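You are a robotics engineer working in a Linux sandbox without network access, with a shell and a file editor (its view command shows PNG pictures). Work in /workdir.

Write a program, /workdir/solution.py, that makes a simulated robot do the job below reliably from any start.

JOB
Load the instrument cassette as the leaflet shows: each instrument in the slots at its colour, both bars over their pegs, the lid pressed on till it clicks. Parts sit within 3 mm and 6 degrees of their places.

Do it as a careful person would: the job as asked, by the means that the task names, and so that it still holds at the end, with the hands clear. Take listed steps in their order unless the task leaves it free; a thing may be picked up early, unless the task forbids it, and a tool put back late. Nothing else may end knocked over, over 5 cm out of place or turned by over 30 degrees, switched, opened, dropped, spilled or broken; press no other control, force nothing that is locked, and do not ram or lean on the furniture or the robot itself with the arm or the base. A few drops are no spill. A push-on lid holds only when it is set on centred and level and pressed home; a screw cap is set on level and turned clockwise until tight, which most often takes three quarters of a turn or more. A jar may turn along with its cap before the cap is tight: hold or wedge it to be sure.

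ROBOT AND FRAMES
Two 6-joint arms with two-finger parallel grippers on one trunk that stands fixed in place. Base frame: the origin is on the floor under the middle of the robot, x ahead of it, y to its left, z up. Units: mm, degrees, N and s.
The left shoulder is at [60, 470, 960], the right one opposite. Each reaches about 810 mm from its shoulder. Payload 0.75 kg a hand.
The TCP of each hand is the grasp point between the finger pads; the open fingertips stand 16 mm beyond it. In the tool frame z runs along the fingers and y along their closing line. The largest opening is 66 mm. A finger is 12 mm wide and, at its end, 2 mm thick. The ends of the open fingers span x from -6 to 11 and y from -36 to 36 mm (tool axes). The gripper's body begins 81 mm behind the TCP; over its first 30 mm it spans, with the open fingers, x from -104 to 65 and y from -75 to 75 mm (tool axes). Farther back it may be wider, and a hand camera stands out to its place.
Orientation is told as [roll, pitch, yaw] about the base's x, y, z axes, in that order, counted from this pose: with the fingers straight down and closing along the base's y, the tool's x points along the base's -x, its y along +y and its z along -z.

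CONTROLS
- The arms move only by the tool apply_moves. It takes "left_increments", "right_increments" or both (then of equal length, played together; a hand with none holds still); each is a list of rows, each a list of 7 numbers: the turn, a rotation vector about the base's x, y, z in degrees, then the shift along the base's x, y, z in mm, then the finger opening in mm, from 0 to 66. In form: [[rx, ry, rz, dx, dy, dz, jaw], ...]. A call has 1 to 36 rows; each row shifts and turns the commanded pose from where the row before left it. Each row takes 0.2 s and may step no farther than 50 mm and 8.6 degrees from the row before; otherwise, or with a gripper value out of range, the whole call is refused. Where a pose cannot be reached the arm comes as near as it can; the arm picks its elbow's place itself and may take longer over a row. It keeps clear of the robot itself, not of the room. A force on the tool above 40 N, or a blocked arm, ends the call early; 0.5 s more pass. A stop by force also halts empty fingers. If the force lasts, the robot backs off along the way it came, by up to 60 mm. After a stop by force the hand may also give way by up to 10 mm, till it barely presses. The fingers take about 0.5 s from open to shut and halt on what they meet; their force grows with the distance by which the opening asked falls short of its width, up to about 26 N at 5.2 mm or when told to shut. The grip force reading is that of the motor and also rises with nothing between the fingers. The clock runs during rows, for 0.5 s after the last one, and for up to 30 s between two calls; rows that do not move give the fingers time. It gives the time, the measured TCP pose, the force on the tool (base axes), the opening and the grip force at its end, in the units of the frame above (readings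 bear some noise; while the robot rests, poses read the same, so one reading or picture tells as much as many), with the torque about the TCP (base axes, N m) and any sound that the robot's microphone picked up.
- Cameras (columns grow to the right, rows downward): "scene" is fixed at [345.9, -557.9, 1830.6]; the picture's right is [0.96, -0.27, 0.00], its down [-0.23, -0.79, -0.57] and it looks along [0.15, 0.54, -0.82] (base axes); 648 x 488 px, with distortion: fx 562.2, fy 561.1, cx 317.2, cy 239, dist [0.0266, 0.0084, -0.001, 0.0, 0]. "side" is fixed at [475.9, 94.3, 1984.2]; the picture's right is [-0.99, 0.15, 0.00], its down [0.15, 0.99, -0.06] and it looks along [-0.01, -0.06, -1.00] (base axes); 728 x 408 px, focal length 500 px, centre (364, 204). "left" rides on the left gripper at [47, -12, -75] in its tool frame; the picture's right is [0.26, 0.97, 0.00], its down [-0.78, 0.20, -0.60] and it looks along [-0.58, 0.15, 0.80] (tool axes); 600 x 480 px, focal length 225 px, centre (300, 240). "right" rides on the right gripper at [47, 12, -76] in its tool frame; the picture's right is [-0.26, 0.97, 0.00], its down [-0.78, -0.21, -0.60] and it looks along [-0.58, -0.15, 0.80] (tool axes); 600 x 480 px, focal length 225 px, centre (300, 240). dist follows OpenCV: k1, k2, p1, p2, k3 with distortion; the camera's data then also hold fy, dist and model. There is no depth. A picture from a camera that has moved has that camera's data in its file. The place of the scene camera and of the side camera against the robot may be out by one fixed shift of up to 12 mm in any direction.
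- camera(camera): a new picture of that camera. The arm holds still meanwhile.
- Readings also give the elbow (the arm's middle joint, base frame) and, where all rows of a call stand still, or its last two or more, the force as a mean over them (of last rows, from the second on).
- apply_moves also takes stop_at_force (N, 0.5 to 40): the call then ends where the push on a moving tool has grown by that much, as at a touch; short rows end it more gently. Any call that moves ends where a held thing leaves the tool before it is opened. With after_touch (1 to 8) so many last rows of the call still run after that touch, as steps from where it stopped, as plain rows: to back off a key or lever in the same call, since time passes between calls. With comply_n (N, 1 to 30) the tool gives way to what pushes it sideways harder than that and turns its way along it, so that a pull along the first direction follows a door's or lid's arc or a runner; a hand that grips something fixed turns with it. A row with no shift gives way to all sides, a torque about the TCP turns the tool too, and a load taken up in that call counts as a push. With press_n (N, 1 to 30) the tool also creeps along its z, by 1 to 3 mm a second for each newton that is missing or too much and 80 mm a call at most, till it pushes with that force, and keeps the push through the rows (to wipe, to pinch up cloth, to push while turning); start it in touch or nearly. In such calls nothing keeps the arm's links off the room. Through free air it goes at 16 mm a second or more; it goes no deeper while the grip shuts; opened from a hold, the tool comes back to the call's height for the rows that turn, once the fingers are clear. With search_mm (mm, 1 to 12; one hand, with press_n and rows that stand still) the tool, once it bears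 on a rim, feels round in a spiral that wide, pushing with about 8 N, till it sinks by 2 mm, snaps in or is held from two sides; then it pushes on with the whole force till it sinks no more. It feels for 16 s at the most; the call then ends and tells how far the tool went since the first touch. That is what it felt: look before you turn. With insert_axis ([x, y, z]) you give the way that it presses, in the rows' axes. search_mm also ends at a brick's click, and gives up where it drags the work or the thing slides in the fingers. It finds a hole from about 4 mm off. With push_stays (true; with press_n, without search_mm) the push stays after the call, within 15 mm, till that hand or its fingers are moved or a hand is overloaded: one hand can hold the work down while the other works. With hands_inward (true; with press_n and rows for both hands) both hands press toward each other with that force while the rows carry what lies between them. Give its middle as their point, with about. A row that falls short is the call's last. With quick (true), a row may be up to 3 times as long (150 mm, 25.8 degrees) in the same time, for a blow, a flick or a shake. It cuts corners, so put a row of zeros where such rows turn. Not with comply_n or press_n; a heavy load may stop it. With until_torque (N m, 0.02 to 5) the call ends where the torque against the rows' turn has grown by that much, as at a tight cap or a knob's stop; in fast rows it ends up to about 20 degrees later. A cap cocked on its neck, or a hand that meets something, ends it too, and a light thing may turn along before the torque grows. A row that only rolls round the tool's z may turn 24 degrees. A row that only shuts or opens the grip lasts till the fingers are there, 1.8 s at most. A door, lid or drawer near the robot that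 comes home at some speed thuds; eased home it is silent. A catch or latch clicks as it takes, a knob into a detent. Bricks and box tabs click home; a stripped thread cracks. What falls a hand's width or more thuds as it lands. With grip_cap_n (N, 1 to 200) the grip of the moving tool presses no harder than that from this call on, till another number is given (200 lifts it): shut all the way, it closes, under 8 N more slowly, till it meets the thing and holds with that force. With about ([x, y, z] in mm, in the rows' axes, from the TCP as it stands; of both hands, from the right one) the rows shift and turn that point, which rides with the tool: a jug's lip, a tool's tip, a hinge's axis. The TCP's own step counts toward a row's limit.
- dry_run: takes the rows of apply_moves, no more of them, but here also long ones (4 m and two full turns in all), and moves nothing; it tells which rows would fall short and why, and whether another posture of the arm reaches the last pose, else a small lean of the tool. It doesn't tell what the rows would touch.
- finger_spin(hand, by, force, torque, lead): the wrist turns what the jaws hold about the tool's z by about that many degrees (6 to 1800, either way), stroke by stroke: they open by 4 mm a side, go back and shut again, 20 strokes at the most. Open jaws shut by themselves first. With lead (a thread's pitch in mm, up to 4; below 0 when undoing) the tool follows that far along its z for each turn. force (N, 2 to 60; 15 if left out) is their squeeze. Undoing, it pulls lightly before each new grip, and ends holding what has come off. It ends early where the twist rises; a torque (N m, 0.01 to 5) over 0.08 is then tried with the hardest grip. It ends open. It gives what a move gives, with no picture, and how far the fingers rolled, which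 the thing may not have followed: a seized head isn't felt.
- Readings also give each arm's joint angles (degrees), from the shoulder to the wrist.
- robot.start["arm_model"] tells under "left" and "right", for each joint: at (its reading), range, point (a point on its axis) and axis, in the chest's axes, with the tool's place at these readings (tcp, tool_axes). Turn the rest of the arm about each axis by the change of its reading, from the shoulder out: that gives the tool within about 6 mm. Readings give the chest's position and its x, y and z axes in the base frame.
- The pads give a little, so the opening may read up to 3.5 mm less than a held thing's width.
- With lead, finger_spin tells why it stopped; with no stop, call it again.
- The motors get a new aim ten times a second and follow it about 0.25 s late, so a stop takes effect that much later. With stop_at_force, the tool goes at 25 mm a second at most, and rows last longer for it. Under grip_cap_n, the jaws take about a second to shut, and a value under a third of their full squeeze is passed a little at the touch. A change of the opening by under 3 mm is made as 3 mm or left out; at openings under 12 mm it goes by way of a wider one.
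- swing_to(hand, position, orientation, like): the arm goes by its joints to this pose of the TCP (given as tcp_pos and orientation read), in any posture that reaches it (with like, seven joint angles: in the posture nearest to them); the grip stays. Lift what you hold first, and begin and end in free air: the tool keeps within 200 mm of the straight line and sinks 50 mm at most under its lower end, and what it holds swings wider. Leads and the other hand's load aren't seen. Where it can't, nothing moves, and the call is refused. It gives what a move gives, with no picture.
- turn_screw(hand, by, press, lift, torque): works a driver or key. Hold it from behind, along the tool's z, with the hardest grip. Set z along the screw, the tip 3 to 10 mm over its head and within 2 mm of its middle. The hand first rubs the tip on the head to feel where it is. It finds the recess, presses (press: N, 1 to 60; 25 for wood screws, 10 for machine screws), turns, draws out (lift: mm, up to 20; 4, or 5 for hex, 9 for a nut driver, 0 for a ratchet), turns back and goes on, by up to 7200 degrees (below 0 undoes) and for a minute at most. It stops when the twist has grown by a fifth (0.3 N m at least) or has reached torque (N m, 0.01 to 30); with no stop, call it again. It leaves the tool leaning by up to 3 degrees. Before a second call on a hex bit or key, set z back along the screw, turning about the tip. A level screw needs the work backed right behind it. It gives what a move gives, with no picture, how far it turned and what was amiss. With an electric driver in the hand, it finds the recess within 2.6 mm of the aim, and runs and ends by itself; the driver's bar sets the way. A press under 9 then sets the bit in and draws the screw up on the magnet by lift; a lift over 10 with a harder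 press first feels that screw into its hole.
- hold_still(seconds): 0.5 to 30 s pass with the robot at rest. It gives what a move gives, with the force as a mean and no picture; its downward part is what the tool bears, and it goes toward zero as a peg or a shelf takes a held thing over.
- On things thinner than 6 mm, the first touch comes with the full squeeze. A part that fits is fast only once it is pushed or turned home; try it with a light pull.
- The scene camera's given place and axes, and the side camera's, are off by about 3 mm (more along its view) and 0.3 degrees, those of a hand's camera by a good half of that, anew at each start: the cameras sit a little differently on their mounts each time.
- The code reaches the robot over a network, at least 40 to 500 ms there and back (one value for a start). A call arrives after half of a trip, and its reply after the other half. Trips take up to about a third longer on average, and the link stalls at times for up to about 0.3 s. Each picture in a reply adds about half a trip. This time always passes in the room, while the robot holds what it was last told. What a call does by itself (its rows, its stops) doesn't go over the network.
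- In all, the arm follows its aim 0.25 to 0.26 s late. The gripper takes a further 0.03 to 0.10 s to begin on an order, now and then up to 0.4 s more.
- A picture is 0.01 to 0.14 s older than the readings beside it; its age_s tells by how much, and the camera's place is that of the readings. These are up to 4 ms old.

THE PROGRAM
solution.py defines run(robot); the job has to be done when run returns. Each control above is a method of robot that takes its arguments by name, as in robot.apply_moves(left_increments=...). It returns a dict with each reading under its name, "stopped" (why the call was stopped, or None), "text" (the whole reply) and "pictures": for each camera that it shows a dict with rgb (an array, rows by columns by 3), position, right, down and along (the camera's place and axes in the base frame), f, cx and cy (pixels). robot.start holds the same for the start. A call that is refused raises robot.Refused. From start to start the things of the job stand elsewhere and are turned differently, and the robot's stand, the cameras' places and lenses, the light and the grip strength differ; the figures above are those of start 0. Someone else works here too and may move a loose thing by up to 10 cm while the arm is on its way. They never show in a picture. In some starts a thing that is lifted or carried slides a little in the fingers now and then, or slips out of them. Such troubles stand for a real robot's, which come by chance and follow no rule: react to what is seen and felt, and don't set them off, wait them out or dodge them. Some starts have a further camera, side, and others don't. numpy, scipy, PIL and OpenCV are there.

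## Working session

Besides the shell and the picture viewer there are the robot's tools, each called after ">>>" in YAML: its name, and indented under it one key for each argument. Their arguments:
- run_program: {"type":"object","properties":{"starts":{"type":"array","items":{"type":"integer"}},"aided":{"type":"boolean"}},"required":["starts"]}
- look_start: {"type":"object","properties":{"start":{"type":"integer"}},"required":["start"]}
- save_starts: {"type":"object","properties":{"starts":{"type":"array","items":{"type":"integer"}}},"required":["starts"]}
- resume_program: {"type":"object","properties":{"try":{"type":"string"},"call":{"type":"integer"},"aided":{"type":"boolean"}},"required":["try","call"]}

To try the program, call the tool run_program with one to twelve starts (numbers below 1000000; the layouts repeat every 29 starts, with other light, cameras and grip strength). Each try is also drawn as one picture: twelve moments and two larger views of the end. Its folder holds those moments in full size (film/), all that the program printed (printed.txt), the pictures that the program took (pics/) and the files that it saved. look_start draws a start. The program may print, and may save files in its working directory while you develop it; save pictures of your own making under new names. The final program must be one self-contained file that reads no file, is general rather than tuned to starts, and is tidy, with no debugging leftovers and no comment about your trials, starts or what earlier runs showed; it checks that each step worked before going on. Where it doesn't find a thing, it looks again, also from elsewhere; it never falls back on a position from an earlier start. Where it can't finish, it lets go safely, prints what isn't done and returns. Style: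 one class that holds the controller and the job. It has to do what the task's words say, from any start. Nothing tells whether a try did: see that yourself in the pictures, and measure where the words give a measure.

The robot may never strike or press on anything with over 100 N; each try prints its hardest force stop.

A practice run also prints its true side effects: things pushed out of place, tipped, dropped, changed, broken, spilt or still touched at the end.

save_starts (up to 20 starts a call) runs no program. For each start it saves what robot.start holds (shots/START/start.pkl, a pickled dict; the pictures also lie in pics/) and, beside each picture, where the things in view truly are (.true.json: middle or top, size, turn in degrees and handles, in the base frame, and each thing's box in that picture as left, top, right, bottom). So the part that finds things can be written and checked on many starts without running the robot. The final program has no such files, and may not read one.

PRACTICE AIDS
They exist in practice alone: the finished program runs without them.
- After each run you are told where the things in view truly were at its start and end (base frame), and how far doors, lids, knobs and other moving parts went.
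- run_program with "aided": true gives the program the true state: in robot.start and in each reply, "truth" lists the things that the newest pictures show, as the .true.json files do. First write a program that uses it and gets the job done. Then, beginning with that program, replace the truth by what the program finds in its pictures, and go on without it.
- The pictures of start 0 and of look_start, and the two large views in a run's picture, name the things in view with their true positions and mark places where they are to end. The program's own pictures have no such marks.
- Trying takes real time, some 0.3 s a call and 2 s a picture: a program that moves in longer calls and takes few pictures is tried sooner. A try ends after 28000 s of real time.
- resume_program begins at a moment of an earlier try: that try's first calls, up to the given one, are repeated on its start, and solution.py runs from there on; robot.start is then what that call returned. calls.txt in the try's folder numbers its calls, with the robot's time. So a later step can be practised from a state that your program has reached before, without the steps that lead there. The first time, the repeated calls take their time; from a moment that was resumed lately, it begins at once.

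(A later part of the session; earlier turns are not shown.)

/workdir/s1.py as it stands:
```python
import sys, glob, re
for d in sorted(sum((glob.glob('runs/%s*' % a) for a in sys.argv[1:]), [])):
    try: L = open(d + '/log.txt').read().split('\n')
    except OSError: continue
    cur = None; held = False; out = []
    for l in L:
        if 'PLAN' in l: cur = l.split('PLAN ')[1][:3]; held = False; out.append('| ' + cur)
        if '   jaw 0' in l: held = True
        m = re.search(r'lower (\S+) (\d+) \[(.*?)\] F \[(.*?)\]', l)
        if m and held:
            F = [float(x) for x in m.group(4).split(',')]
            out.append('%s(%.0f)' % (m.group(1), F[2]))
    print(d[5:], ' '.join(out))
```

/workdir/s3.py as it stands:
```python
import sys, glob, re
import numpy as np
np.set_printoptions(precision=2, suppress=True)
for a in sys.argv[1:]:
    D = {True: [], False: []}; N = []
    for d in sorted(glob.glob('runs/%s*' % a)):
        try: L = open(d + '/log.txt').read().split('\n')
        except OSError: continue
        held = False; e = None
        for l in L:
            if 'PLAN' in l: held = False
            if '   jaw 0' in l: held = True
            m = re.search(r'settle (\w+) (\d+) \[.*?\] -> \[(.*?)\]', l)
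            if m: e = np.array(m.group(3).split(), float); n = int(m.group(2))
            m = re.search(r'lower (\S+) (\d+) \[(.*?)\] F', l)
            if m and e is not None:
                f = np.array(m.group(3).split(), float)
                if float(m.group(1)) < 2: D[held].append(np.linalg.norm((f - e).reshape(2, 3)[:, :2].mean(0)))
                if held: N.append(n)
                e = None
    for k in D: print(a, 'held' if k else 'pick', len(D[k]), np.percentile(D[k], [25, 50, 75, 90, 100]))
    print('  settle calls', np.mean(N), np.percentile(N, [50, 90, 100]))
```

>>> run_program:
  starts: [116,118,119,123,125,126,127,130,131,132,134,135]

```text
start 116: the program ran to its end; ended at 732 s after 382 calls; force stops 0; side effects: none; picture: runs/024_start116/film.png
truly, at the start (base frame, mm): blue mirror middle [486.0, 236.0, 925.0], turned -86.0 degrees; red explorer middle [465.0, 327.0, 925.0], turned -86.0 degrees; green scaler middle [475.0, 173.0, 925.0], turned -86.0 degrees; yellow excavator middle [467.0, 297.0, 925.0], turned -86.0 degrees; purple plugger middle [473.0, 204.0, 925.0], turned -86.0 degrees; orange burnisher middle [469.0, 266.0, 925.0], turned -86.0 degrees; retaining bar middle [616.0, 249.0, 921.0], turned -86.0 degrees; retaining bar middle [629.0, 49.0, 921.0], turned -86.0 degrees; cassette lid middle [471.0, -205.0, 920.0], turned -83.0 degrees; instrument cassette middle [484.0, 46.0, 927.0], turned -86.0 degrees; instrument board middle [524.0, 37.0, 914.0], turned -86.0 degrees
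truly, at the end (base frame, mm): blue mirror middle [492.0, 111.0, 926.0], turned -86.0 degrees; red explorer middle [480.0, 84.0, 926.0], turned -86.0 degrees; green scaler middle [482.0, 60.0, 926.0], turned -86.0 degrees; yellow excavator middle [484.0, 35.0, 926.0], turned -86.0 degrees; purple plugger middle [485.0, 10.0, 926.0], turned -86.0 degrees; orange burnisher middle [487.0, -15.0, 926.0], turned -86.0 degrees; retaining bar middle [517.0, 49.0, 936.0], turned -86.0 degrees; retaining bar middle [449.0, 45.0, 936.0], turned -86.0 degrees; cassette lid middle [483.0, 47.0, 953.0], turned -86.0 degrees; rumpled scrub top middle [709.0, 532.0, 944.0], its own corners (two of the hem, then the upper outer ends) [[724.0, 439.0, 903.0], [690.0, 541.0, 902.0], [843.0, 460.0, 912.0], [654.0, 459.0, 901.0]], the middle of its top edge [734.0, 645.0, 905.0], 12% lying open
orange instrument: it didn't go home
ok ora 0.4 -1.2 c120 p11
ok lid 0.9 -0.1 c307 p10
The cassette is loaded and closed.

start 118: the program ran to its end; ended at 553 s after 309 calls; force stops 0; side effects: none; picture: runs/024_start118/film.png
truly, at the start (base frame, mm): blue mirror middle [445.0, 231.0, 925.0], turned -93.0 degrees; red explorer middle [435.0, 324.0, 925.0], turned -93.0 degrees; green scaler middle [428.0, 169.0, 925.0], turned -93.0 degrees; yellow excavator middle [433.0, 293.0, 925.0], turned -93.0 degrees; purple plugger middle [429.0, 200.0, 925.0], turned -93.0 degrees; orange burnisher middle [432.0, 262.0, 925.0], turned -93.0 degrees; retaining bar middle [576.0, 229.0, 921.0], turned -93.0 degrees; retaining bar middle [566.0, 29.0, 921.0], turned -93.0 degrees; cassette lid middle [431.0, -179.0, 922.0], turned -93.0 degrees; instrument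 cassette middle [422.0, 43.0, 927.0], turned -93.0 degrees; instrument board middle [461.0, 29.0, 914.0], turned -93.0 degrees
truly, at the end (base frame, mm): blue mirror middle [439.0, 104.0, 926.0], turned -93.0 degrees; red explorer middle [423.0, 81.0, 926.0], turned -92.0 degrees; green scaler middle [421.0, 55.0, 926.0], turned -93.0 degrees; yellow excavator middle [420.0, 30.0, 926.0], turned -93.0 degrees; purple plugger middle [419.0, 5.0, 926.0], turned -93.0 degrees; orange burnisher middle [419.0, -19.0, 926.0], turned -93.0 degrees; retaining bar middle [455.0, 42.0, 936.0], turned -93.0 degrees; retaining bar middle [388.0, 44.0, 936.0], turned -93.0 degrees; cassette lid middle [422.0, 43.0, 953.0], turned -93.0 degrees; folded scrub top middle [690.0, -460.0, 929.0], turned -91.0 degrees; folded scrub top middle [696.0, -456.0, 909.0], turned -94.0 degrees; rumpled scrub top middle [701.0, 500.0, 944.0], its own corners (two of the hem, then the upper outer ends) [[705.0, 406.0, 903.0], [682.0, 512.0, 902.0], [826.0, 414.0, 912.0], [638.0, 434.0, 901.0]], the middle of its top edge [738.0, 609.0, 905.0], 12% lying open; instrument cassette middle [422.0, 43.0, 927.0], turned -93.0 degrees
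The cassette is loaded and closed.

start 119: the program ran to its end; ended at 630 s after 356 calls; force stops 0; side effects: cassette bar is still touched; picture: runs/024_start119/film.png
truly, at the start (base frame, mm): blue mirror middle [510.0, 249.0, 925.0], turned -96.0 degrees; red explorer middle [505.0, 343.0, 925.0], turned -96.0 degrees; green scaler middle [489.0, 189.0, 925.0], turned -96.0 degrees; yellow excavator middle [502.0, 312.0, 925.0], turned -96.0 degrees; purple plugger middle [492.0, 220.0, 925.0], turned -96.0 degrees; orange burnisher middle [499.0, 281.0, 925.0], turned -96.0 degrees; retaining bar middle [640.0, 240.0, 921.0], turned -96.0 degrees; retaining bar middle [620.0, 41.0, 921.0], turned -96.0 degrees; cassette lid middle [475.0, -159.0, 922.0], turned -96.0 degrees
truly, at the end (base frame, mm): blue mirror middle [497.0, 124.0, 926.0], turned -96.0 degrees; red explorer middle [480.0, 101.0, 926.0], turned -96.0 degrees; green scaler middle [477.0, 75.0, 926.0], turned -96.0 degrees; yellow excavator middle [476.0, 51.0, 926.0], turned -96.0 degrees; purple plugger middle [473.0, 26.0, 926.0], turned -96.0 degrees; orange burnisher middle [470.0, 0.0, 926.0], turned -96.0 degrees; retaining bar middle [511.0, 60.0, 936.0], turned -96.0 degrees; retaining bar middle [574.0, 69.0, 969.0], turned -96.0 degrees; cassette lid middle [475.0, -159.0, 922.0], turned -96.0 degrees; instrument board middle [515.0, 47.0, 914.0], turned -96.0 degrees; instrument cassette middle [477.0, 63.0, 927.0], turned -96.0 degrees; leaflet middle [830.0, 27.0, 1033.0], turned -108.0 degrees; rumpled scrub top middle [780.0, 505.0, 944.0], its own corners (two of the hem, then the upper outer ends) [[778.0, 410.0, 903.0], [762.0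, 517.0, 902.0], [900.0, 412.0, 912.0], [713.0, 442.0, 901.0]], the middle of its top edge [823.0, 611.0, 905.0], 12% lying open; folded scrub top middle [718.0, -454.0, 929.0], turned -94.0 degrees; folded scrub top middle [724.0, -450.0, 909.0], turned -97.0 degrees
second bar: it didn't go home
second bar: a pose is out of the left arm's reach
second bar: a pose is out of the left arm's reach
second bar: a pose is out of the left arm's reach
second bar: a pose is out of the left arm's reach
second bar: a pose is out of the left arm's reach
second bar: a pose is out of the left arm's reach
second bar: a pose is out of the left arm's reach
second bar: a pose is out of the left arm's reach
second bar: a pose is out of the left arm's reach
FAILED sec 179.6 -15.0 c223 p11
a pose is out of the left arm's reach
a pose is out of the left arm's reach
a pose is out of the left arm's reach
a pose is out of the left arm's reach
Not in place: second bar, lid

start 123: the program ran to its end; ended at 884 s after 367 calls; force stops 0; side effects: none; picture: runs/024_start123/film.png
truly, at the start (base frame, mm): blue mirror middle [469.0, 217.0, 925.0], turned -86.0 degrees; red explorer middle [447.0, 308.0, 925.0], turned -86.0 degrees; green scaler middle [458.0, 154.0, 925.0], turned -86.0 degrees; yellow excavator middle [449.0, 278.0, 925.0], turned -86.0 degrees; purple plugger middle [456.0, 185.0, 925.0], turned -86.0 degrees; orange burnisher middle [452.0, 247.0, 925.0], turned -86.0 degrees; retaining bar middle [598.0, 231.0, 921.0], turned -86.0 degrees; retaining bar middle [613.0, 31.0, 921.0], turned -86.0 degrees; cassette lid middle [504.0, -191.0, 922.0], turned -86.0 degrees; instrument cassette middle [468.0, 28.0, 927.0], turned -86.0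 degrees; instrument board middle [509.0, 19.0, 914.0], turned -86.0 degrees
truly, at the end (base frame, mm): blue mirror middle [477.0, 91.0, 926.0], turned -86.0 degrees; red explorer middle [464.0, 65.0, 926.0], turned -86.0 degrees; green scaler middle [465.0, 41.0, 926.0], turned -86.0 degrees; yellow excavator middle [466.0, 16.0, 926.0], turned -85.0 degrees; purple plugger middle [469.0, -9.0, 926.0], turned -86.0 degrees; orange burnisher middle [470.0, -35.0, 926.0], turned -85.0 degrees; retaining bar middle [500.0, 31.0, 936.0], turned -86.0 degrees; retaining bar middle [432.0, 25.0, 936.0], turned -86.0 degrees; cassette lid middle [466.0, 28.0, 953.0], turned -85.0 degrees; rumpled scrub top middle [690.0, 515.0, 944.0], its own corners (two of the hem, then the upper outer ends) [[705.0, 422.0, 903.0], [670.0, 524.0, 902.0], [824.0, 445.0, 912.0], [635.0, 442.0, 901.0]], the middle of its top edge [714.0, 628.0, 905.0], 12% lying open
ok blu 1.1 -0.1 c95 p10
second bar: the fingers didn't get down beside it
second bar: the fingers didn't get down beside it
ok sec 0.6 0.1 c254 p11
The cassette is loaded and closed.

start 125: the program ran to its end; ended at 530 s after 296 calls; force stops 0; side effects: none; picture: runs/024_start125/film.png
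truly, at the start (base frame, mm): blue mirror middle [467.0, 216.0, 925.0], turned -97.0 degrees; red explorer middle [463.0, 310.0, 925.0], turned -97.0 degrees; green scaler middle [445.0, 156.0, 925.0], turned -97.0 degrees; yellow excavator middle [459.0, 279.0, 925.0], turned -97.0 degrees; purple plugger middle [449.0, 187.0, 925.0], turned -97.0 degrees; orange burnisher middle [456.0, 249.0, 925.0], turned -97.0 degrees; retaining bar middle [597.0, 206.0, 921.0], turned -97.0 degrees; retaining bar middle [574.0, 7.0, 921.0], turned -97.0 degrees; cassette lid middle [426.0, -191.0, 922.0], turned -97.0 degrees; instrument cassette middle [431.0, 30.0, 927.0], turned -97.0 degrees; instrument board middle [469.0, 14.0, 914.0], turned -97.0 degrees
truly, at the end (base frame, mm): blue mirror middle [452.0, 91.0, 926.0], turned -96.0 degrees; red explorer middle [434.0, 68.0, 926.0], turned -97.0 degrees; green scaler middle [432.0, 43.0, 926.0], turned -97.0 degrees; yellow excavator middle [429.0, 18.0, 926.0], turned -96.0 degrees; purple plugger middle [426.0, -6.0, 926.0], turned -96.0 degrees; orange burnisher middle [423.0, -31.0, 926.0], turned -97.0 degrees; retaining bar middle [464.0, 26.0, 936.0], turned -96.0 degrees; retaining bar middle [397.0, 35.0, 936.0], turned -96.0 degrees; cassette lid middle [431.0, 30.0, 953.0], turned -96.0 degrees; folded scrub top middle [665.0, -490.0, 929.0], turned -95.0 degrees; folded scrub top middle [671.0, -486.0, 909.0], turned -98.0 degrees; rumpled scrub top middle [740.0, 468.0, 944.0], its own corners (two of the hem, then the upper outer ends) [[737.0, 374.0, 903.0], [722.0, 481.0, 902.0], [859.0, 373.0, 912.0], [673.0, 406.0, 901.0]], the middle of its top edge [785.0, 574.0, 905.0], 12% lying open
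The cassette is loaded and closed.

start 126: the program ran to its end; ended at 627 s after 316 calls; force stops 0; side effects: none; picture: runs/024_start126/film.png
truly, at the start (base frame, mm): blue mirror middle [497.0, 228.0, 925.0], turned -93.0 degrees; red explorer middle [488.0, 321.0, 925.0], turned -93.0 degrees; green scaler middle [479.0, 167.0, 925.0], turned -93.0 degrees; yellow excavator middle [486.0, 290.0, 925.0], turned -93.0 degrees; purple plugger middle [481.0, 198.0, 925.0], turned -93.0 degrees; orange burnisher middle [485.0, 259.0, 925.0], turned -93.0 degrees; retaining bar middle [628.0, 224.0, 921.0], turned -93.0 degrees; retaining bar middle [616.0, 24.0, 921.0], turned -93.0 degrees; cassette lid middle [478.0, -182.0, 922.0], turned -93.0 degrees; instrument cassette middle [471.0, 40.0, 927.0], turned -93.0 degrees; instrument board middle [511.0, 26.0, 914.0], turned -93.0 degrees
truly, at the end (base frame, mm): blue mirror middle [489.0, 102.0, 926.0], turned -93.0 degrees; red explorer middle [473.0, 78.0, 926.0], turned -94.0 degrees; green scaler middle [471.0, 53.0, 926.0], turned -93.0 degrees; yellow excavator middle [471.0, 27.0, 926.0], turned -94.0 degrees; purple plugger middle [468.0, 3.0, 926.0], turned -93.0 degrees; orange burnisher middle [466.0, -22.0, 926.0], turned -93.0 degrees; retaining bar middle [506.0, 38.0, 936.0], turned -93.0 degrees; retaining bar middle [438.0, 42.0, 936.0], turned -93.0 degrees; cassette lid middle [472.0, 40.0, 953.0], turned -93.0 degrees; folded scrub top middle [733.0, -467.0, 929.0], turned -92.0 degrees; folded scrub top middle [738.0, -463.0, 909.0], turned -95.0 degrees
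The cassette is loaded and closed.

start 127: the program ran to its end; ended at 722 s after 362 calls; force stops 0; side effects: none; picture: runs/024_start127/film.png
truly, at the start (base frame, mm): blue mirror middle [501.0, 320.0, 925.0], turned -83.0 degrees; red explorer middle [476.0, 411.0, 925.0], turned -83.0 degrees; green scaler middle [493.0, 257.0, 925.0], turned -83.0 degrees; yellow excavator middle [479.0, 380.0, 925.0], turned -83.0 degrees; purple plugger middle [490.0, 288.0, 925.0], turned -83.0 degrees; orange burnisher middle [483.0, 349.0, 925.0], turned -83.0 degrees; retaining bar middle [630.0, 339.0, 921.0], turned -83.0 degrees; retaining bar middle [653.0, 140.0, 921.0], turned -83.0 degrees; cassette lid middle [553.0, -86.0, 922.0], turned -83.0 degrees; instrument cassette middle [508.0, 131.0, 927.0], turned -83.0 degrees; instrument board middle [549.0, 124.0, 914.0], turned -83.0 degrees
truly, at the end (base frame, mm): blue mirror middle [513.0, 196.0, 926.0], turned -83.0 degrees; red explorer middle [502.0, 169.0, 926.0], turned -83.0 degrees; green scaler middle [506.0, 144.0, 926.0], turned -84.0 degrees; yellow excavator middle [507.0, 119.0, 926.0], turned -84.0 degrees; purple plugger middle [511.0, 94.0, 926.0], turned -84.0 degrees; orange burnisher middle [514.0, 70.0, 926.0], turned -84.0 degrees; retaining bar middle [540.0, 136.0, 936.0], turned -84.0 degrees; retaining bar middle [473.0, 128.0, 936.0], turned -83.0 degrees; cassette lid middle [507.0, 132.0, 953.0], turned -84.0 degrees; instrument cassette middle [507.0, 132.0, 927.0], turned -83.0 degrees; instrument board middle [549.0, 123.0, 914.0], turned -83.0 degrees; rumpled scrub top middle [710.0, 627.0, 944.0], its own corners (two of the hem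, then the upper outer ends) [[729.0, 535.0, 903.0], [690.0, 635.0, 902.0], [847.0, 562.0, 912.0], [659.0, 552.0, 901.0]], the middle of its top edge [730.0, 740.0, 905.0], 12% lying open
   !! 201 stopped in row 6 (left hand): the held thing left the tool; the commanded pose is now the measured one | ['stopped in row 6 (left hand): the held thing left the tool; the commanded pose is now the measured one']
first bar: the left arm was stopped: stopped in row 6 (left hand): the held thing left the tool; the commanded pose is now the measured one
ok fir 1.6 0.7 c187 p8
ok sec 0.7 0.3 c237 p6
ok lid 1.5 -0.1 c288 p10
The cassette is loaded and closed.

start 130: the program ran to its end; ended at 805 s after 384 calls; force stops 0; side effects: none; picture: runs/024_start130/film.png
truly, at the start (base frame, mm): blue mirror middle [452.0, 301.0, 925.0], turned -80.0 degrees; red explorer middle [422.0, 391.0, 925.0], turned -80.0 degrees; green scaler middle [448.0, 238.0, 925.0], turned -80.0 degrees; yellow excavator middle [427.0, 360.0, 925.0], turned -80.0 degrees; purple plugger middle [443.0, 268.0, 925.0], turned -80.0 degrees; orange burnisher middle [432.0, 330.0, 925.0], turned -80.0 degrees; retaining bar middle [580.0, 327.0, 921.0], turned -80.0 degrees; retaining bar middle [613.0, 130.0, 921.0], turned -80.0 degrees; cassette lid middle [471.0, -137.0, 920.0], turned 2.0 degrees; instrument cassette middle [469.0, 113.0, 927.0], turned -80.0 degrees; instrument board middle [510.0, 108.0, 914.0], turned -80.0 degrees
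truly, at the end (base frame, mm): blue mirror middle [474.0, 178.0, 926.0], turned -80.0 degrees; red explorer middle [461.0, 150.0, 926.0], turned -80.0 degrees; green scaler middle [465.0, 125.0, 926.0], turned -80.0 degrees; yellow excavator middle [470.0, 101.0, 926.0], turned -80.0 degrees; purple plugger middle [475.0, 76.0, 926.0], turned -80.0 degrees; orange burnisher middle [478.0, 51.0, 926.0], turned -80.0 degrees; retaining bar middle [501.0, 119.0, 936.0], turned -80.0 degrees; retaining bar middle [435.0, 108.0, 936.0], turned -80.0 degrees; cassette lid middle [468.0, 113.0, 953.0], turned 100.0 degrees; instrument cassette middle [468.0, 113.0, 927.0], turned -80.0 degrees; rumpled scrub top middle [645.0, 619.0, 944.0], its own corners (two of the hem, then the upper outer ends) [[668.0, 528.0, 903.0], [624.0, 626.0, 902.0], [785.0, 561.0, 912.0], [597.0, 541.0, 901.0]], the middle of its top edge [658.0, 733.0, 905.0], 12% lying open; instrument board middle [510.0, 108.0, 914.0], turned -80.0 degrees
ok lid 0.3 0.3 c306 p10
The cassette is loaded and closed.

start 131: the program ran to its end; ended at 609 s after 310 calls; force stops 0; side effects: none; picture: runs/024_start131/film.png
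truly, at the start (base frame, mm): blue mirror middle [411.0, 300.0, 925.0], turned -86.0 degrees; red explorer middle [390.0, 392.0, 925.0], turned -86.0 degrees; green scaler middle [400.0, 237.0, 925.0], turned -86.0 degrees; yellow excavator middle [392.0, 361.0, 925.0], turned -86.0 degrees; purple plugger middle [398.0, 268.0, 925.0], turned -86.0 degrees; orange burnisher middle [394.0, 330.0, 925.0], turned -86.0 degrees; retaining bar middle [541.0, 313.0, 921.0], turned -86.0 degrees; retaining bar middle [554.0, 113.0, 921.0], turned -86.0 degrees; cassette lid middle [443.0, -108.0, 922.0], turned -86.0 degrees; instrument cassette middle [408.0, 111.0, 927.0], turned -86.0 degrees; instrument board middle [449.0, 101.0, 914.0], turned -86.0 degrees; rumpled scrub top middle [635.0, 596.0, 944.0], its own corners (two of the hem, then the upper outer ends) [[649.0, 503.0, 903.0], [615.0, 606.0, 902.0], [769.0, 524.0, 912.0], [580.0, 523.0, 901.0]], the middle of its top edge [660.0, 709.0, 905.0], 12% lying open
truly, at the end (base frame, mm): blue mirror middle [418.0, 174.0, 926.0], turned -86.0 degrees; red explorer middle [405.0, 148.0, 926.0], turned -86.0 degrees; green scaler middle [407.0, 123.0, 926.0], turned -86.0 degrees; yellow excavator middle [408.0, 98.0, 926.0], turned -86.0 degrees; purple plugger middle [411.0, 73.0, 926.0], turned -86.0 degrees; orange burnisher middle [413.0, 48.0, 926.0], turned -86.0 degrees; retaining bar middle [442.0, 112.0, 936.0], turned -86.0 degrees; retaining bar middle [374.0, 109.0, 936.0], turned -86.0 degrees; cassette lid middle [408.0, 111.0, 953.0], turned -87.0 degrees; rumpled scrub top middle [635.0, 596.0, 944.0], its own corners (two of the hem, then the upper outer ends) [[649.0, 503.0, 903.0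], [615.0, 606.0, 902.0], [769.0, 524.0, 912.0], [580.0, 523.0, 901.0]], the middle of its top edge [660.0, 709.0, 905.0], 12% lying open; instrument cassette middle [408.0, 111.0, 927.0], turned -86.0 degrees; instrument board middle [449.0, 101.0, 914.0], turned -86.0 degrees; folded scrub top middle [731.0, -360.0, 929.0], turned -85.0 degrees; folded scrub top middle [736.0, -355.0, 909.0], turned -88.0 degrees
The cassette is loaded and closed.

start 132: the program ran to its end; ended at 802 s after 387 calls; force stops 0; side effects: none; picture: runs/024_start132/film.png
truly, at the start (base frame, mm): blue mirror middle [499.0, 185.0, 925.0], turned -97.0 degrees; red explorer middle [495.0, 279.0, 925.0], turned -97.0 degrees; green scaler middle [477.0, 125.0, 925.0], turned -97.0 degrees; yellow excavator middle [491.0, 248.0, 925.0], turned -97.0 degrees; purple plugger middle [481.0, 156.0, 925.0], turned -97.0 degrees; orange burnisher middle [488.0, 218.0, 925.0], turned -97.0 degrees; retaining bar middle [629.0, 175.0, 921.0], turned -97.0 degrees; retaining bar middle [606.0, -24.0, 921.0], turned -97.0 degrees; cassette lid middle [458.0, -222.0, 922.0], turned -97.0 degrees; instrument cassette middle [463.0, -1.0, 927.0], turned -97.0 degrees; instrument board middle [501.0, -17.0, 914.0], turned -97.0 degrees
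truly, at the end (base frame, mm): blue mirror middle [484.0, 60.0, 926.0], turned -96.0 degrees; red explorer middle [466.0, 37.0, 926.0], turned -97.0 degrees; green scaler middle [464.0, 12.0, 926.0], turned -97.0 degrees; yellow excavator middle [460.0, -13.0, 926.0], turned -96.0 degrees; purple plugger middle [458.0, -38.0, 926.0], turned -96.0 degrees; orange burnisher middle [455.0, -63.0, 926.0], turned -97.0 degrees; retaining bar middle [496.0, -5.0, 936.0], turned -97.0 degrees; retaining bar middle [429.0, 3.0, 936.0], turned -97.0 degrees; cassette lid middle [463.0, -1.0, 953.0], turned -96.0 degrees; folded scrub top middle [697.0, -521.0, 929.0], turned -95.0 degrees; folded scrub top middle [703.0, -517.0, 909.0], turned -98.0 degrees
orange instrument: it didn't go home
orange instrument: it didn't go home
ok ora 0.7 -0.0 c120 p17
The cassette is loaded and closed.

start 134: the program ran to its end; ended at 709 s after 385 calls; force stops 0; side effects: none; picture: runs/024_start134/film.png
truly, at the start (base frame, mm): blue mirror middle [446.0, 294.0, 925.0], turned -80.0 degrees; red explorer middle [415.0, 383.0, 925.0], turned -80.0 degrees; green scaler middle [442.0, 231.0, 925.0], turned -80.0 degrees; yellow excavator middle [421.0, 353.0, 925.0], turned -80.0 degrees; purple plugger middle [436.0, 261.0, 925.0], turned -80.0 degrees; orange burnisher middle [426.0, 322.0, 925.0], turned -80.0 degrees; retaining bar middle [573.0, 321.0, 921.0], turned -80.0 degrees; retaining bar middle [607.0, 124.0, 921.0], turned -80.0 degrees; cassette lid middle [479.0, -153.0, 920.0], turned 98.0 degrees; instrument cassette middle [463.0, 106.0, 927.0], turned -80.0 degrees; instrument board middle [505.0, 101.0, 914.0], turned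 -80.0 degrees
truly, at the end (base frame, mm): blue mirror middle [467.0, 170.0, 926.0], turned -80.0 degrees; red explorer middle [456.0, 142.0, 926.0], turned -80.0 degrees; green scaler middle [460.0, 118.0, 926.0], turned -80.0 degrees; yellow excavator middle [465.0, 94.0, 926.0], turned -80.0 degrees; purple plugger middle [469.0, 68.0, 926.0], turned -80.0 degrees; orange burnisher middle [474.0, 44.0, 926.0], turned -80.0 degrees; retaining bar middle [497.0, 112.0, 936.0], turned -80.0 degrees; retaining bar middle [430.0, 99.0, 936.0], turned -80.0 degrees; cassette lid middle [463.0, 106.0, 953.0], turned 100.0 degrees; rumpled scrub top middle [637.0, 613.0, 944.0], its own corners (two of the hem, then the upper outer ends) [[661.0, 521.0, 903.0], [617.0, 620.0, 902.0], [778.0, 555.0, 912.0], [590.0, 534.0, 901.0]], the middle of its top edge [650.0, 727.0, 905.0], 12% lying open; instrument cassette middle [463.0, 106.0, 927.0], turned -80.0 degrees; instrument board middle [505.0, 101.0, 914.0], turned -80.0 degrees
ok sec 0.2 -0.8 c234 p7
ok lid 0.2 -0.0 c298 p10
The cassette is loaded and closed.

start 135: the program ran to its end; ended at 680 s after 381 calls; force stops 0; side effects: none; picture: runs/024_start135/film.png
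truly, at the start (base frame, mm): blue mirror middle [440.0, 215.0, 925.0], turned -94.0 degrees; red explorer middle [432.0, 309.0, 925.0], turned -94.0 degrees; green scaler middle [420.0, 155.0, 925.0], turned -94.0 degrees; yellow excavator middle [430.0, 278.0, 925.0], turned -94.0 degrees; purple plugger middle [423.0, 186.0, 925.0], turned -94.0 degrees; orange burnisher middle [427.0, 247.0, 925.0], turned -94.0 degrees; retaining bar middle [570.0, 210.0, 921.0], turned -94.0 degrees; retaining bar middle [555.0, 10.0, 921.0], turned -94.0 degrees; cassette lid middle [414.0, -194.0, 922.0], turned -94.0 degrees; instrument cassette middle [411.0, 28.0, 927.0], turned -94.0 degrees; instrument board middle [450.0, 13.0, 914.0], turned -94.0 degrees
truly, at the end (base frame, mm): blue mirror middle [430.0, 90.0, 926.0], turned -94.0 degrees; red explorer middle [414.0, 66.0, 926.0], turned -94.0 degrees; green scaler middle [412.0, 41.0, 926.0], turned -94.0 degrees; yellow excavator middle [409.0, 16.0, 926.0], turned -94.0 degrees; purple plugger middle [408.0, -9.0, 926.0], turned -94.0 degrees; orange burnisher middle [405.0, -34.0, 926.0], turned -94.0 degrees; retaining bar middle [444.0, 26.0, 936.0], turned -94.0 degrees; retaining bar middle [377.0, 31.0, 936.0], turned -94.0 degrees; cassette lid middle [411.0, 28.0, 953.0], turned -94.0 degrees; folded scrub top middle [665.0, -482.0, 929.0], turned -93.0 degrees; folded scrub top middle [671.0, -478.0, 909.0], turned -96.0 degrees; rumpled scrub top middle [703.0, 477.0, 944.0], its own corners (two of the hem, then the upper outer ends) [[704.0, 383.0, 903.0], [684.0, 490.0, 902.0], [825.0, 388.0, 912.0], [638.0, 413.0, 901.0]], the middle of its top edge [743.0, 585.0, 905.0], 12% lying open
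ok fir 0.2 -0.1 c194 p7
ok sec 0.6 0.0 c255 p9
The cassette is loaded and closed.
```

```bash
cd /workdir; python3 s3.py 023 024; python3 s1.py 024; grep -v "floor v" runs/024_start119/log.txt | sed -n '/PLAN second/,$p' | cut -c1-190 | head -40
```

```text
023 held 59 [0.4  0.65 1.03 1.33 2.21]
023 pick 60 [0.83 1.33 1.85 2.39 3.43]
  settle calls 3.2698412698412698 [ 2.   7.8 12. ]
024 held 107 [0.5  0.71 1.11 1.79 3.7 ]
024 pick 116 [1.09 1.63 2.38 2.97 7.19]
  settle calls 4.1940298507462686 [ 4. 10. 12.]
024_start116 | gre 0.6(1) | red -1.1(-0) | blu -1.1(1) | ora 3.5(4) 3.2(4) -0.5(3) | ora -0.4(2) | pur -1.2(1) | yel 1.0(1) | fir 0.8(2) | sec -2.2(0) | lid 1.6(0) | lid 1.0(2)
024_start118 | gre 0.3(2) | red -0.3(2) | blu 0.9(2) | ora 0.7(1) | pur 0.7(-0) | yel 0.5(1) | fir 0.2(2) | sec -0.3(1) | lid 1.3(0)
024_start119 | gre -0.8(1) | red -1.3(2) | blu 0.8(0) | ora -0.2(2) | pur 0.7(1) | yel -1.3(-0) | fir 0.5(0) | sec 4.0(8) 3.0(7) 4.0(7) 3.5(12) 5.3(12) 3.7(9) 8.0(12) 4.6(16)
024_start123 | gre -1.0(0) | red -1.0(2) | blu 1.0(3) | blu -1.3(0) | ora -0.8(-0) | pur -1.0(0) | yel -1.3(1) | fir 0.4(1) | sec | sec | sec -0.7(0) | lid 1.4(0)
024_start125 | gre -1.1(1) | red 0.6(2) | blu 0.6(0) | ora -0.9(-0) | pur -1.0(2) | yel -0.8(3) | fir 0.4(0) | sec -0.6(1) | lid 0.5(0)
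024_start126 | gre -1.2(1) | red 0.9(2) | blu -0.1(1) | ora -0.5(0) | pur -1.0(-0) | yel -1.3(1) | fir -1.3(-0) | sec 0.8(2) | lid 2.0(0)
024_start127 | gre -0.8(3) | red -0.8(-0) | blu -0.7(3) | ora -0.4(4) | pur -1.1(2) | yel -0.4(1) | fir | fir -0.5(1) | sec 6.5(11) -2.1(2) | lid 0.8(-2) | lid 0.5(4)
024_start130 | gre 0.7(-1) | red -1.3(3) | blu 1.5(8) | ora 0.6(0) | pur -1.5(3) | yel 1.4(4) | fir 0.1(3) | sec -0.6(2) | lid 2.2(0) | lid 0.1(3)
024_start131 | gre 0.7(1) | red -0.7(0) | blu -0.0(0) | ora 1.7(6) | pur 0.7(2) | yel 0.9(2) | fir 1.8(4) | sec -0.4(1) | lid 1.1(-1)
024_start132 | gre 0.0(1) | red -1.3(0) | blu 0.6(3) | ora 3.5(3) 3.8(3) -0.0(3) | ora 3.9(6) 4.3(5) 0.7(3) | ora 2.7(4) | pur -0.3(1) | yel -0.2(0) | fir -2.8(0) | sec -1.4(1) | lid 1.0(-2)
024_start134 | gre -1.0(2) | red -0.7(1) | blu -1.2(1) | ora -1.1(1) | pur -1.0(2) | yel 0.6(0) | fir -1.3(-0) | sec 8.1(13) 6.3(12) -1.1(1) | lid 2.5(-1) | lid 1.9(1)
024_start135 | gre -1.4(1) | red 0.7(0) | blu 0.3(2) | ora -0.4(2) | pur -1.0(0) | yel 0.1(5) | fir 4.0(10) 6.8(9) -0.9(1) | sec 7.0(9) 6.6(11) 6.9(11) 7.0(9) -1.0(1) | lid 1.8(0)
223 PLAN second bar left z [ 0.66  0.27 -0.7 ] y [ 0.27 -0.96 -0.1 ] off -66.0 jaw 29.3 goal [-34.    0.   23.5   0.    0.  -90. ] 0.7
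228    spot v50 second bar [145.1  -7.8   7.4  -0.    0.  -90. ] ((300, 297, 300, 0.09, 1), array([-0.34, -0.22]))
230    spot v51 second bar [145.4  -7.5   8.5   0.    0.  -90.1] ((286, 282, 286, 0.03, 1), array([ 0.23, -0.29]))
232    settle True 1 [1.2 1.4 0.6 1.  1.4 0.6] -> [ 0.6 -0.1  0.5  0.4 -0.1  0.2] F [0.3, -0.8, 0.8]
233    lower 0.0 1 [ 1.8  2.3  0.1  1.3  2.3 -0.1] F [0.4, 0.6, 2.1]
235    settle False 2 [ 1.8  2.3  0.1  1.3  2.3 -0.1] -> [ 0.4  2.1  0.   0.5  2.1 -0.8] F [2.8, 0.7, 0.3]
236    jaw 0 13.1 21.0
240    hand v52 True change [ 2.53  1.55  0.    0.   -0.    1.33] at [-34.6  -1.4  53.    0.2   0.  -88.4] w 13.1 ((173, 157, 176, 0.52, 0), array([ 2.55,  1.54,  0.  ,  0.61, -0.03]))
243    hand v53 True change [-0.23 -0.07  0.    0.   -0.   -0.05] at [-32.2  -0.   37.3   1.7   0.4 -89.9] w 13.1 ((176, 170, 177, 0.53, 0), array([-0.19, -0.08,  0.  ,  0.61, -0.49]))
249    settle True 6 [1.5 0.1 0.4 1.1 0.1 0.7] -> [ 0.3 -0.3  0.3  0.2 -0.3 -0.1] F [-0.5, 0.3, 0.3]
251    lower 4.0 2 [ 1.2 -0.4  4.9  0.5 -0.4  3.2] F [-2.8, 2.7, 8.2]
253    hand v54 True change [ 0.06 -0.37  0.    0.   -0.   -0.25] at [-31.1   0.5  39.5   1.8   0.3 -90.1] w 13.1 ((175, 170, 178, 0.43, 0), array([ 0.12, -0.38,  0.  ,  0.5 , -0.37]))
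255    settle True 2 [2.4 0.7 2.5 2.6 0.7 3. ] -> [ 0.3 -0.3  1.5  0.2 -0.3  1.2] F [-1.1, 0.6, 0.2]
257    lower 3.0 2 [-0.2 -0.8  3.4  0.4 -0.8  2.6] F [-4.7, 3.8, 6.8]
259    hand v55 True change [ 0.35 -0.14  0.    0.   -0.   -0.11] at [-33.8   1.1  34.4   1.3   0.1 -90.2] w 13.1 ((176, 167, 177, 0.35, 0), array([ 0.17, -0.14,  0.  ,  0.4 , -0.37]))
260    settle True 1 [-0.4  1.3 -2.8  0.   1.3 -1.9] -> [-0.2  0.3 -0.9 -0.   0.3 -1. ] F [4.4, -0.6, -0.5]
262    lower 4.0 2 [-0.3 -0.2  4.6 -0.6 -0.2  3.4] F [-0.4, 2.0, 7.1]
264    hand v56 True change [-0.46 -0.14  0.    0.   -0.   -0.11] at [-33.    0.2  37.6   1.5   0.3 -90.1] w 13.1 ((176, 164, 180, 0.38, 0), array([-0.39, -0.15,  0.  ,  0.46, -0.4 ]))
276    settle True 12 [0.4 1.8 0.6 0.7 1.8 1.2] -> [ 0.4 -0.4 -0.3  0.  -0.4 -0.8] F [0.3, 0.3, 0.9]
279    lower 3.5 3 [1.3 0.7 4.2 0.7 0.7 2.8] F [-6.5, 6.3, 11.6]
281    hand v57 True change [-0.18  0.84 -0.   -0.    0.    0.67] at [-35.    0.6  34.1   0.9   0.2 -89.4] w 13.1 ((176, 161, 177, -0.15, 0), array([-0.26,  0.84, -0.  , -0.19,  0.91]))
292    settle True 11 [-0.6 -0.8 -2.9 -2.3 -0.8 -2.3] -> [-0.3  0.   2.6 -0.  -0.  -0. ] F [0.1, 0.8, 0.9]
294    lower 5.3 2 [ 0.9 -1.3  7.5  0.4 -1.4  3.2] F [-3.5, 3.7, 12.1]
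296    hand v58 True change [ 0.2  -0.37  0.    0.    0.   -0.42] at [-29.8   1.7  39.7   1.7   0.4 -90. ] w 13.1 ((175, 170, 176, -0.01, 0), array([ 0.21, -0.37,  0.  , -0.  ,  0.15]))
308    settle False 12 [3.8 1.9 2.9 3.8 1.9 2.9] -> [-0.7 -0.2  0.1 -0.5 -0.2 -0.1] F [4.6, -1.3, -1.2]
310    lower 3.7 2 [-0.  -0.5  4.2 -0.3 -0.5  3.3] F [-3.7, 4.5, 9.0]
312    hand v59 True change [ 0.03 -0.32  0.   -0.    0.   -0.26] at [-32.5  -1.9  38.5   1.6   0.2 -90.1] w 13.1 ((176, 163, 176, -0.04, 0), array([ 0.04, -0.33, -0.  , -0.13,  0.36]))
315    settle True 3 [0.9 1.2 1.4 1.3 1.2 2.2] -> [-0.   0.3 -1.5 -0.2  0.3 -0.7] F [-3.0, 1.3, -0.8]
317    lower 8.0 2 [ 0.6 -0.7  8.7  0.2 -0.7  7.3] F [-5.3, 6.1, 11.6]
319    hand v60 True change [-0.03 -0.24  0.   -0.    0.   -0.2 ] at [-37.5   1.4  37.2   1.    0.3 -90.6] w 13.1 ((176, 159, 179, -0.02, 0), array([-0.05, -0.25, -0.  , -0.09,  0.4 ]))
324    settle True 5 [-4.7 -1.5  0.3 -3.1 -1.5  0.7] -> [-0.1  0.2  0.8 -0.2  0.2  0.8] F [4.4, -1.6, -1.5]
327    lower 4.6 3 [ 1.5 -3.4  6.   0.6 -3.4  3.2] F [-2.5, 2.6, 15.6]
350 FAILED sec 179.6 -15.0 c223 p11
```

```bash
cd /workdir && grep -v "floor v" runs/024_start132/log.txt | sed -n '/PLAN orange/,/PLAN purple/p' | cut -c1-170 | head -36; echo; grep -v "floor v" runs/024_start116/log.txt | sed -n '/PLAN orange/,/PLAN purple/p' | cut -c1-170 | head -16
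```

```text
120 PLAN orange instrument left z [ 0.59 -0.08 -0.8 ] y [-0.   -0.99  0.1 ] off 0.0 jaw 23.9 goal [  0.  -62.5  12.5   0.    0.   -0. ] 0.2
122    spot v28 orange instrument [  0.1 219.3  10.3   0.   -0.    0.1] ((300, 298, 300, 0.49, 1), array([ 0.07, -0.02]))
124    spot v29 orange instrument [  0.2 219.1  10.4  -0.   -0.    0. ] ((300, 274, 300, 0.43, 1), array([-0.11, -0.1 ]))
125    settle True 0 [ 0.1 -0.6  0.2  0.1 -0.5 -0.1] -> [ 0.1 -0.6  0.2  0.1 -0.5 -0.1] F [0.5, -1.2, 1.3]
126    lower -0.4 1 [-0.4 -0.8 -0.3 -0.4 -0.5 -0.5] F [0.7, -1.1, 1.6]
126    settle True 0 [-0.4 -0.8 -0.3 -0.4 -0.5 -0.5] -> [-0.4 -0.8 -0.3 -0.4 -0.5 -0.5] F [0.7, -1.1, 1.6]
127    jaw 0 9.4 32.1
131   CASSETTE MOVED [-0.4 -0.   0.   0.   0.   0.1]
131    hand v30 True change [ 0.29 -0.04  1.62 -0.   -0.    0.27] at [  1.4 -61.   54.6   0.1   0.    1. ] w 9.4 ((230, 191, 241, -0.25, 1), array([-0.4 , -0.04,  1.56,  
134    hand v31 True change [ 0.16  0.33 -0.71 -0.   -0.   -0.01] at [  1.5 -62.7  28.4  -0.9   1.   -0. ] w 9.4 ((228, 191, 239, -0.31, 1), array([-0.31,  0.31, -0.83, -
140    settle True 6 [1.2 0.2 4.2 1.2 0.2 3.7] -> [-0.4 -0.4 -0.7 -0.4 -0.5 -0.5] F [-0.3, -1.3, -1.9]
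142    lower 3.5 2 [-0.2 -1.2  3.5 -0.2 -1.2  3.6] F [-3.3, 6.2, 3.1]
144    hand v32 True change [ 0.18 -0.04 -0.08 -0.   -0.    0.01] at [ -0.5 -62.4  21.7  -0.6  -0.1   0. ] w 9.4 ((225, 200, 234, -0.2, 1), array([-0.1 , -0.11, -0.33, -0
149    settle True 5 [-0.8  0.5 -3.3 -0.8  0.5 -2.4] -> [ 0.2 -0.1 -0.6  0.2 -0.4 -0.3] F [1.6, -3.3, -2.0]
151    lower 3.8 2 [-0.7 -1.   3.7 -0.7 -1.1  3.9] F [-1.3, 0.6, 2.9]
156    lower -0.0 1 [-1.6 -0.1 -0. ] F [0.0, -0.8, 3.2]
157    jaw 16.4 16.4 0.0
161   CASSETTE MOVED [-0.8  1.1  0.   0.   0.   0.2]
161    spot v33 orange instrument [ -0.9 219.    9.3   0.   -0.   -0.3] ((300, 287, 300, 0.18, 1), array([-0.07,  1.77]))
161 PLAN orange instrument left z [ 0.59 -0.08 -0.8 ] y [-0.   -0.99  0.1 ] off 0.0 jaw 23.9 goal [ -0.  -62.5  12.5   0.    0.    0. ] 0.1
163    spot v34 orange instrument [ -1.7 219.   10.1   0.    0.   -0.2] ((300, 285, 300, 0.5, 1), array([ 0.06, -0.38]))
165    spot v35 orange instrument [ -1.4 218.8  10.4  -0.    0.   -0.2] ((300, 262, 300, 0.44, 1), array([-0.11, -0.63]))
166    settle True 0 [-0.6 -0.1 -0.8 -0.6  0.  -0.7] -> [-0.6 -0.1 -0.8 -0.6  0.  -0.7] F [-0.4, 1.3, 0.2]
167    lower -1.6 1 [-0.8 -1.  -1.7 -0.8 -0.9 -1.5] F [-0.7, -0.2, 1.6]
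167    settle True 0 [-0.8 -1.  -1.7 -0.8 -0.9 -1.5] -> [-0.8 -1.  -1.7 -0.8 -0.9 -1.5] F [-0.7, -0.2, 1.6]
168    jaw 0 9.4 32.9
172   CASSETTE MOVED [-0.4 -0.1  0.   0.   0.   0. ]
172    hand v36 True change [ 0.51 -0.22  1.29 -0.   -0.    0.03] at [  0.1 -63.8  58.6  -0.2  -0.    0. ] w 9.4 ((230, 197, 242, -0.18, 1), array([-0.14, -0.29,  0.98, -
175    hand v37 True change [ 0.21 -0.06 -0.04 -0.   -0.   -0.01] at [ -0.1 -63.3  26.5  -0.9   0.7  -0.4] w 9.4 ((226, 180, 237, -0.24, 1), array([-0.08, -0.08, -0.18, -
175    settle True 0 [-0.4 -0.6  2.1 -0.4 -0.1  1.9] -> [-0.4 -0.6  2.1 -0.4 -0.1  1.9] F [4.1, -8.2, -0.1]
178    lower 3.9 3 [ 1.2 -1.   4.1  1.2 -0.4  3.6] F [0.7, 1.2, 6.1]
180    hand v38 True change [ 0.14  0.16  0.26 -0.   -0.    0.02] at [  0.1 -60.6  25.7  -0.5   0.3   0.2] w 9.5 ((231, 199, 242, -0.26, 1), array([-0.34,  0.11,  0.01, -
184    settle True 4 [-0.3  2.5  1.  -0.3  2.3  1.4] -> [0.5 0.  1.4 0.5 0.1 1.4] F [0.4, -0.3, -1.4]
186    lower 4.3 2 [ 0.5 -1.1  4.4  0.5 -0.6  4.1] F [-0.7, 2.1, 5.3]
191    lower 0.7 1 [-1.4  0.4  0.7] F [0.3, -1.1, 2.7]
192    jaw 16.5 16.4 0.1

120 PLAN orange instrument left z [ 0.59 -0.08 -0.8 ] y [-0.   -0.99  0.1 ] off 0.0 jaw 23.9 goal [  0.  -62.5  12.5   0.    0.    0. ] 0.1
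122    spot v29 orange instrument [  0.3 219.4  10.7   0.    0.    0. ] ((300, 289, 300, 0.24, 1), array([ 0.02, -0.71]))
124    spot v30 orange instrument [  0.4 219.4  11.2  -0.    0.   -0. ] ((300, 271, 300, 0.14, 1), array([-0.6 , -0.79]))
127    settle True 2 [-1.7  0.2 -1.2 -1.7  0.1 -1.1] -> [ 0.1 -0.6 -1.6  0.1 -0.6 -1.8] F [-0.5, -0.4, 1.6]
128    lower 0.1 1 [-0.6 -0.9  0.2 -0.6 -0.9 -0. ] F [-2.0, 0.0, 1.6]
128    settle True 0 [-0.6 -0.9  0.2 -0.6 -0.9 -0. ] -> [-0.6 -0.9  0.2 -0.6 -0.9 -0. ] F [-2.0, 0.0, 1.6]
129    jaw 0 9.4 33.0
133    hand v31 True change [ 0.45  0.4   1.77 -0.   -0.    0.03] at [  0.2 -60.9  53.4   0.3  -0.2  -0.1] w 9.4 ((187, 158, 191, -0.19, 1), array([-0.03,  0.43,  1.95, -
136    hand v32 True change [-0.19 -0.04  0.65 -0.    0.    0.04] at [ -0.6 -63.3  23.3  -0.8   0.2  -0.1] w 9.4 ((190, 165, 190, -0.17, 1), array([-0.17, -0.03,  0.74, -
140    settle True 4 [-0.9 -0.4 -1.6 -0.9 -0.3 -1.3] -> [-0.6  0.3 -1.1 -0.6  0.5 -1.1] F [0.2, 1.0, -2.1]
142    lower 3.5 2 [-0.7 -1.   3.6 -0.7 -0.5  3.3] F [0.9, 0.8, 3.5]
144    hand v33 True change [ 0.08  0.01  0.5  -0.    0.    0.15] at [ -0.1 -64.5  30.   -1.4   0.5   0.2] w 9.4 ((187, 167, 191, -0.24, 1), array([ 0.12,  0.  ,  0.48, -
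147    settle True 3 [-0.4 -1.5  5.4 -0.4 -1.7  5.3] -> [-0.2 -0.6 -2.3 -0.2 -0.5 -2.1] F [2.2, -2.8, -1.5]
149    lower 3.2 2 [ 0.1 -1.9  3.3  0.1 -1.6  3.1] F [-0.3, 0.0, 4.4]
154    lower -0.5 1 [-2.2  0.3 -0.5] F [0.5, 1.5, 2.7]
155    jaw 16.4 16.4 0.1
```

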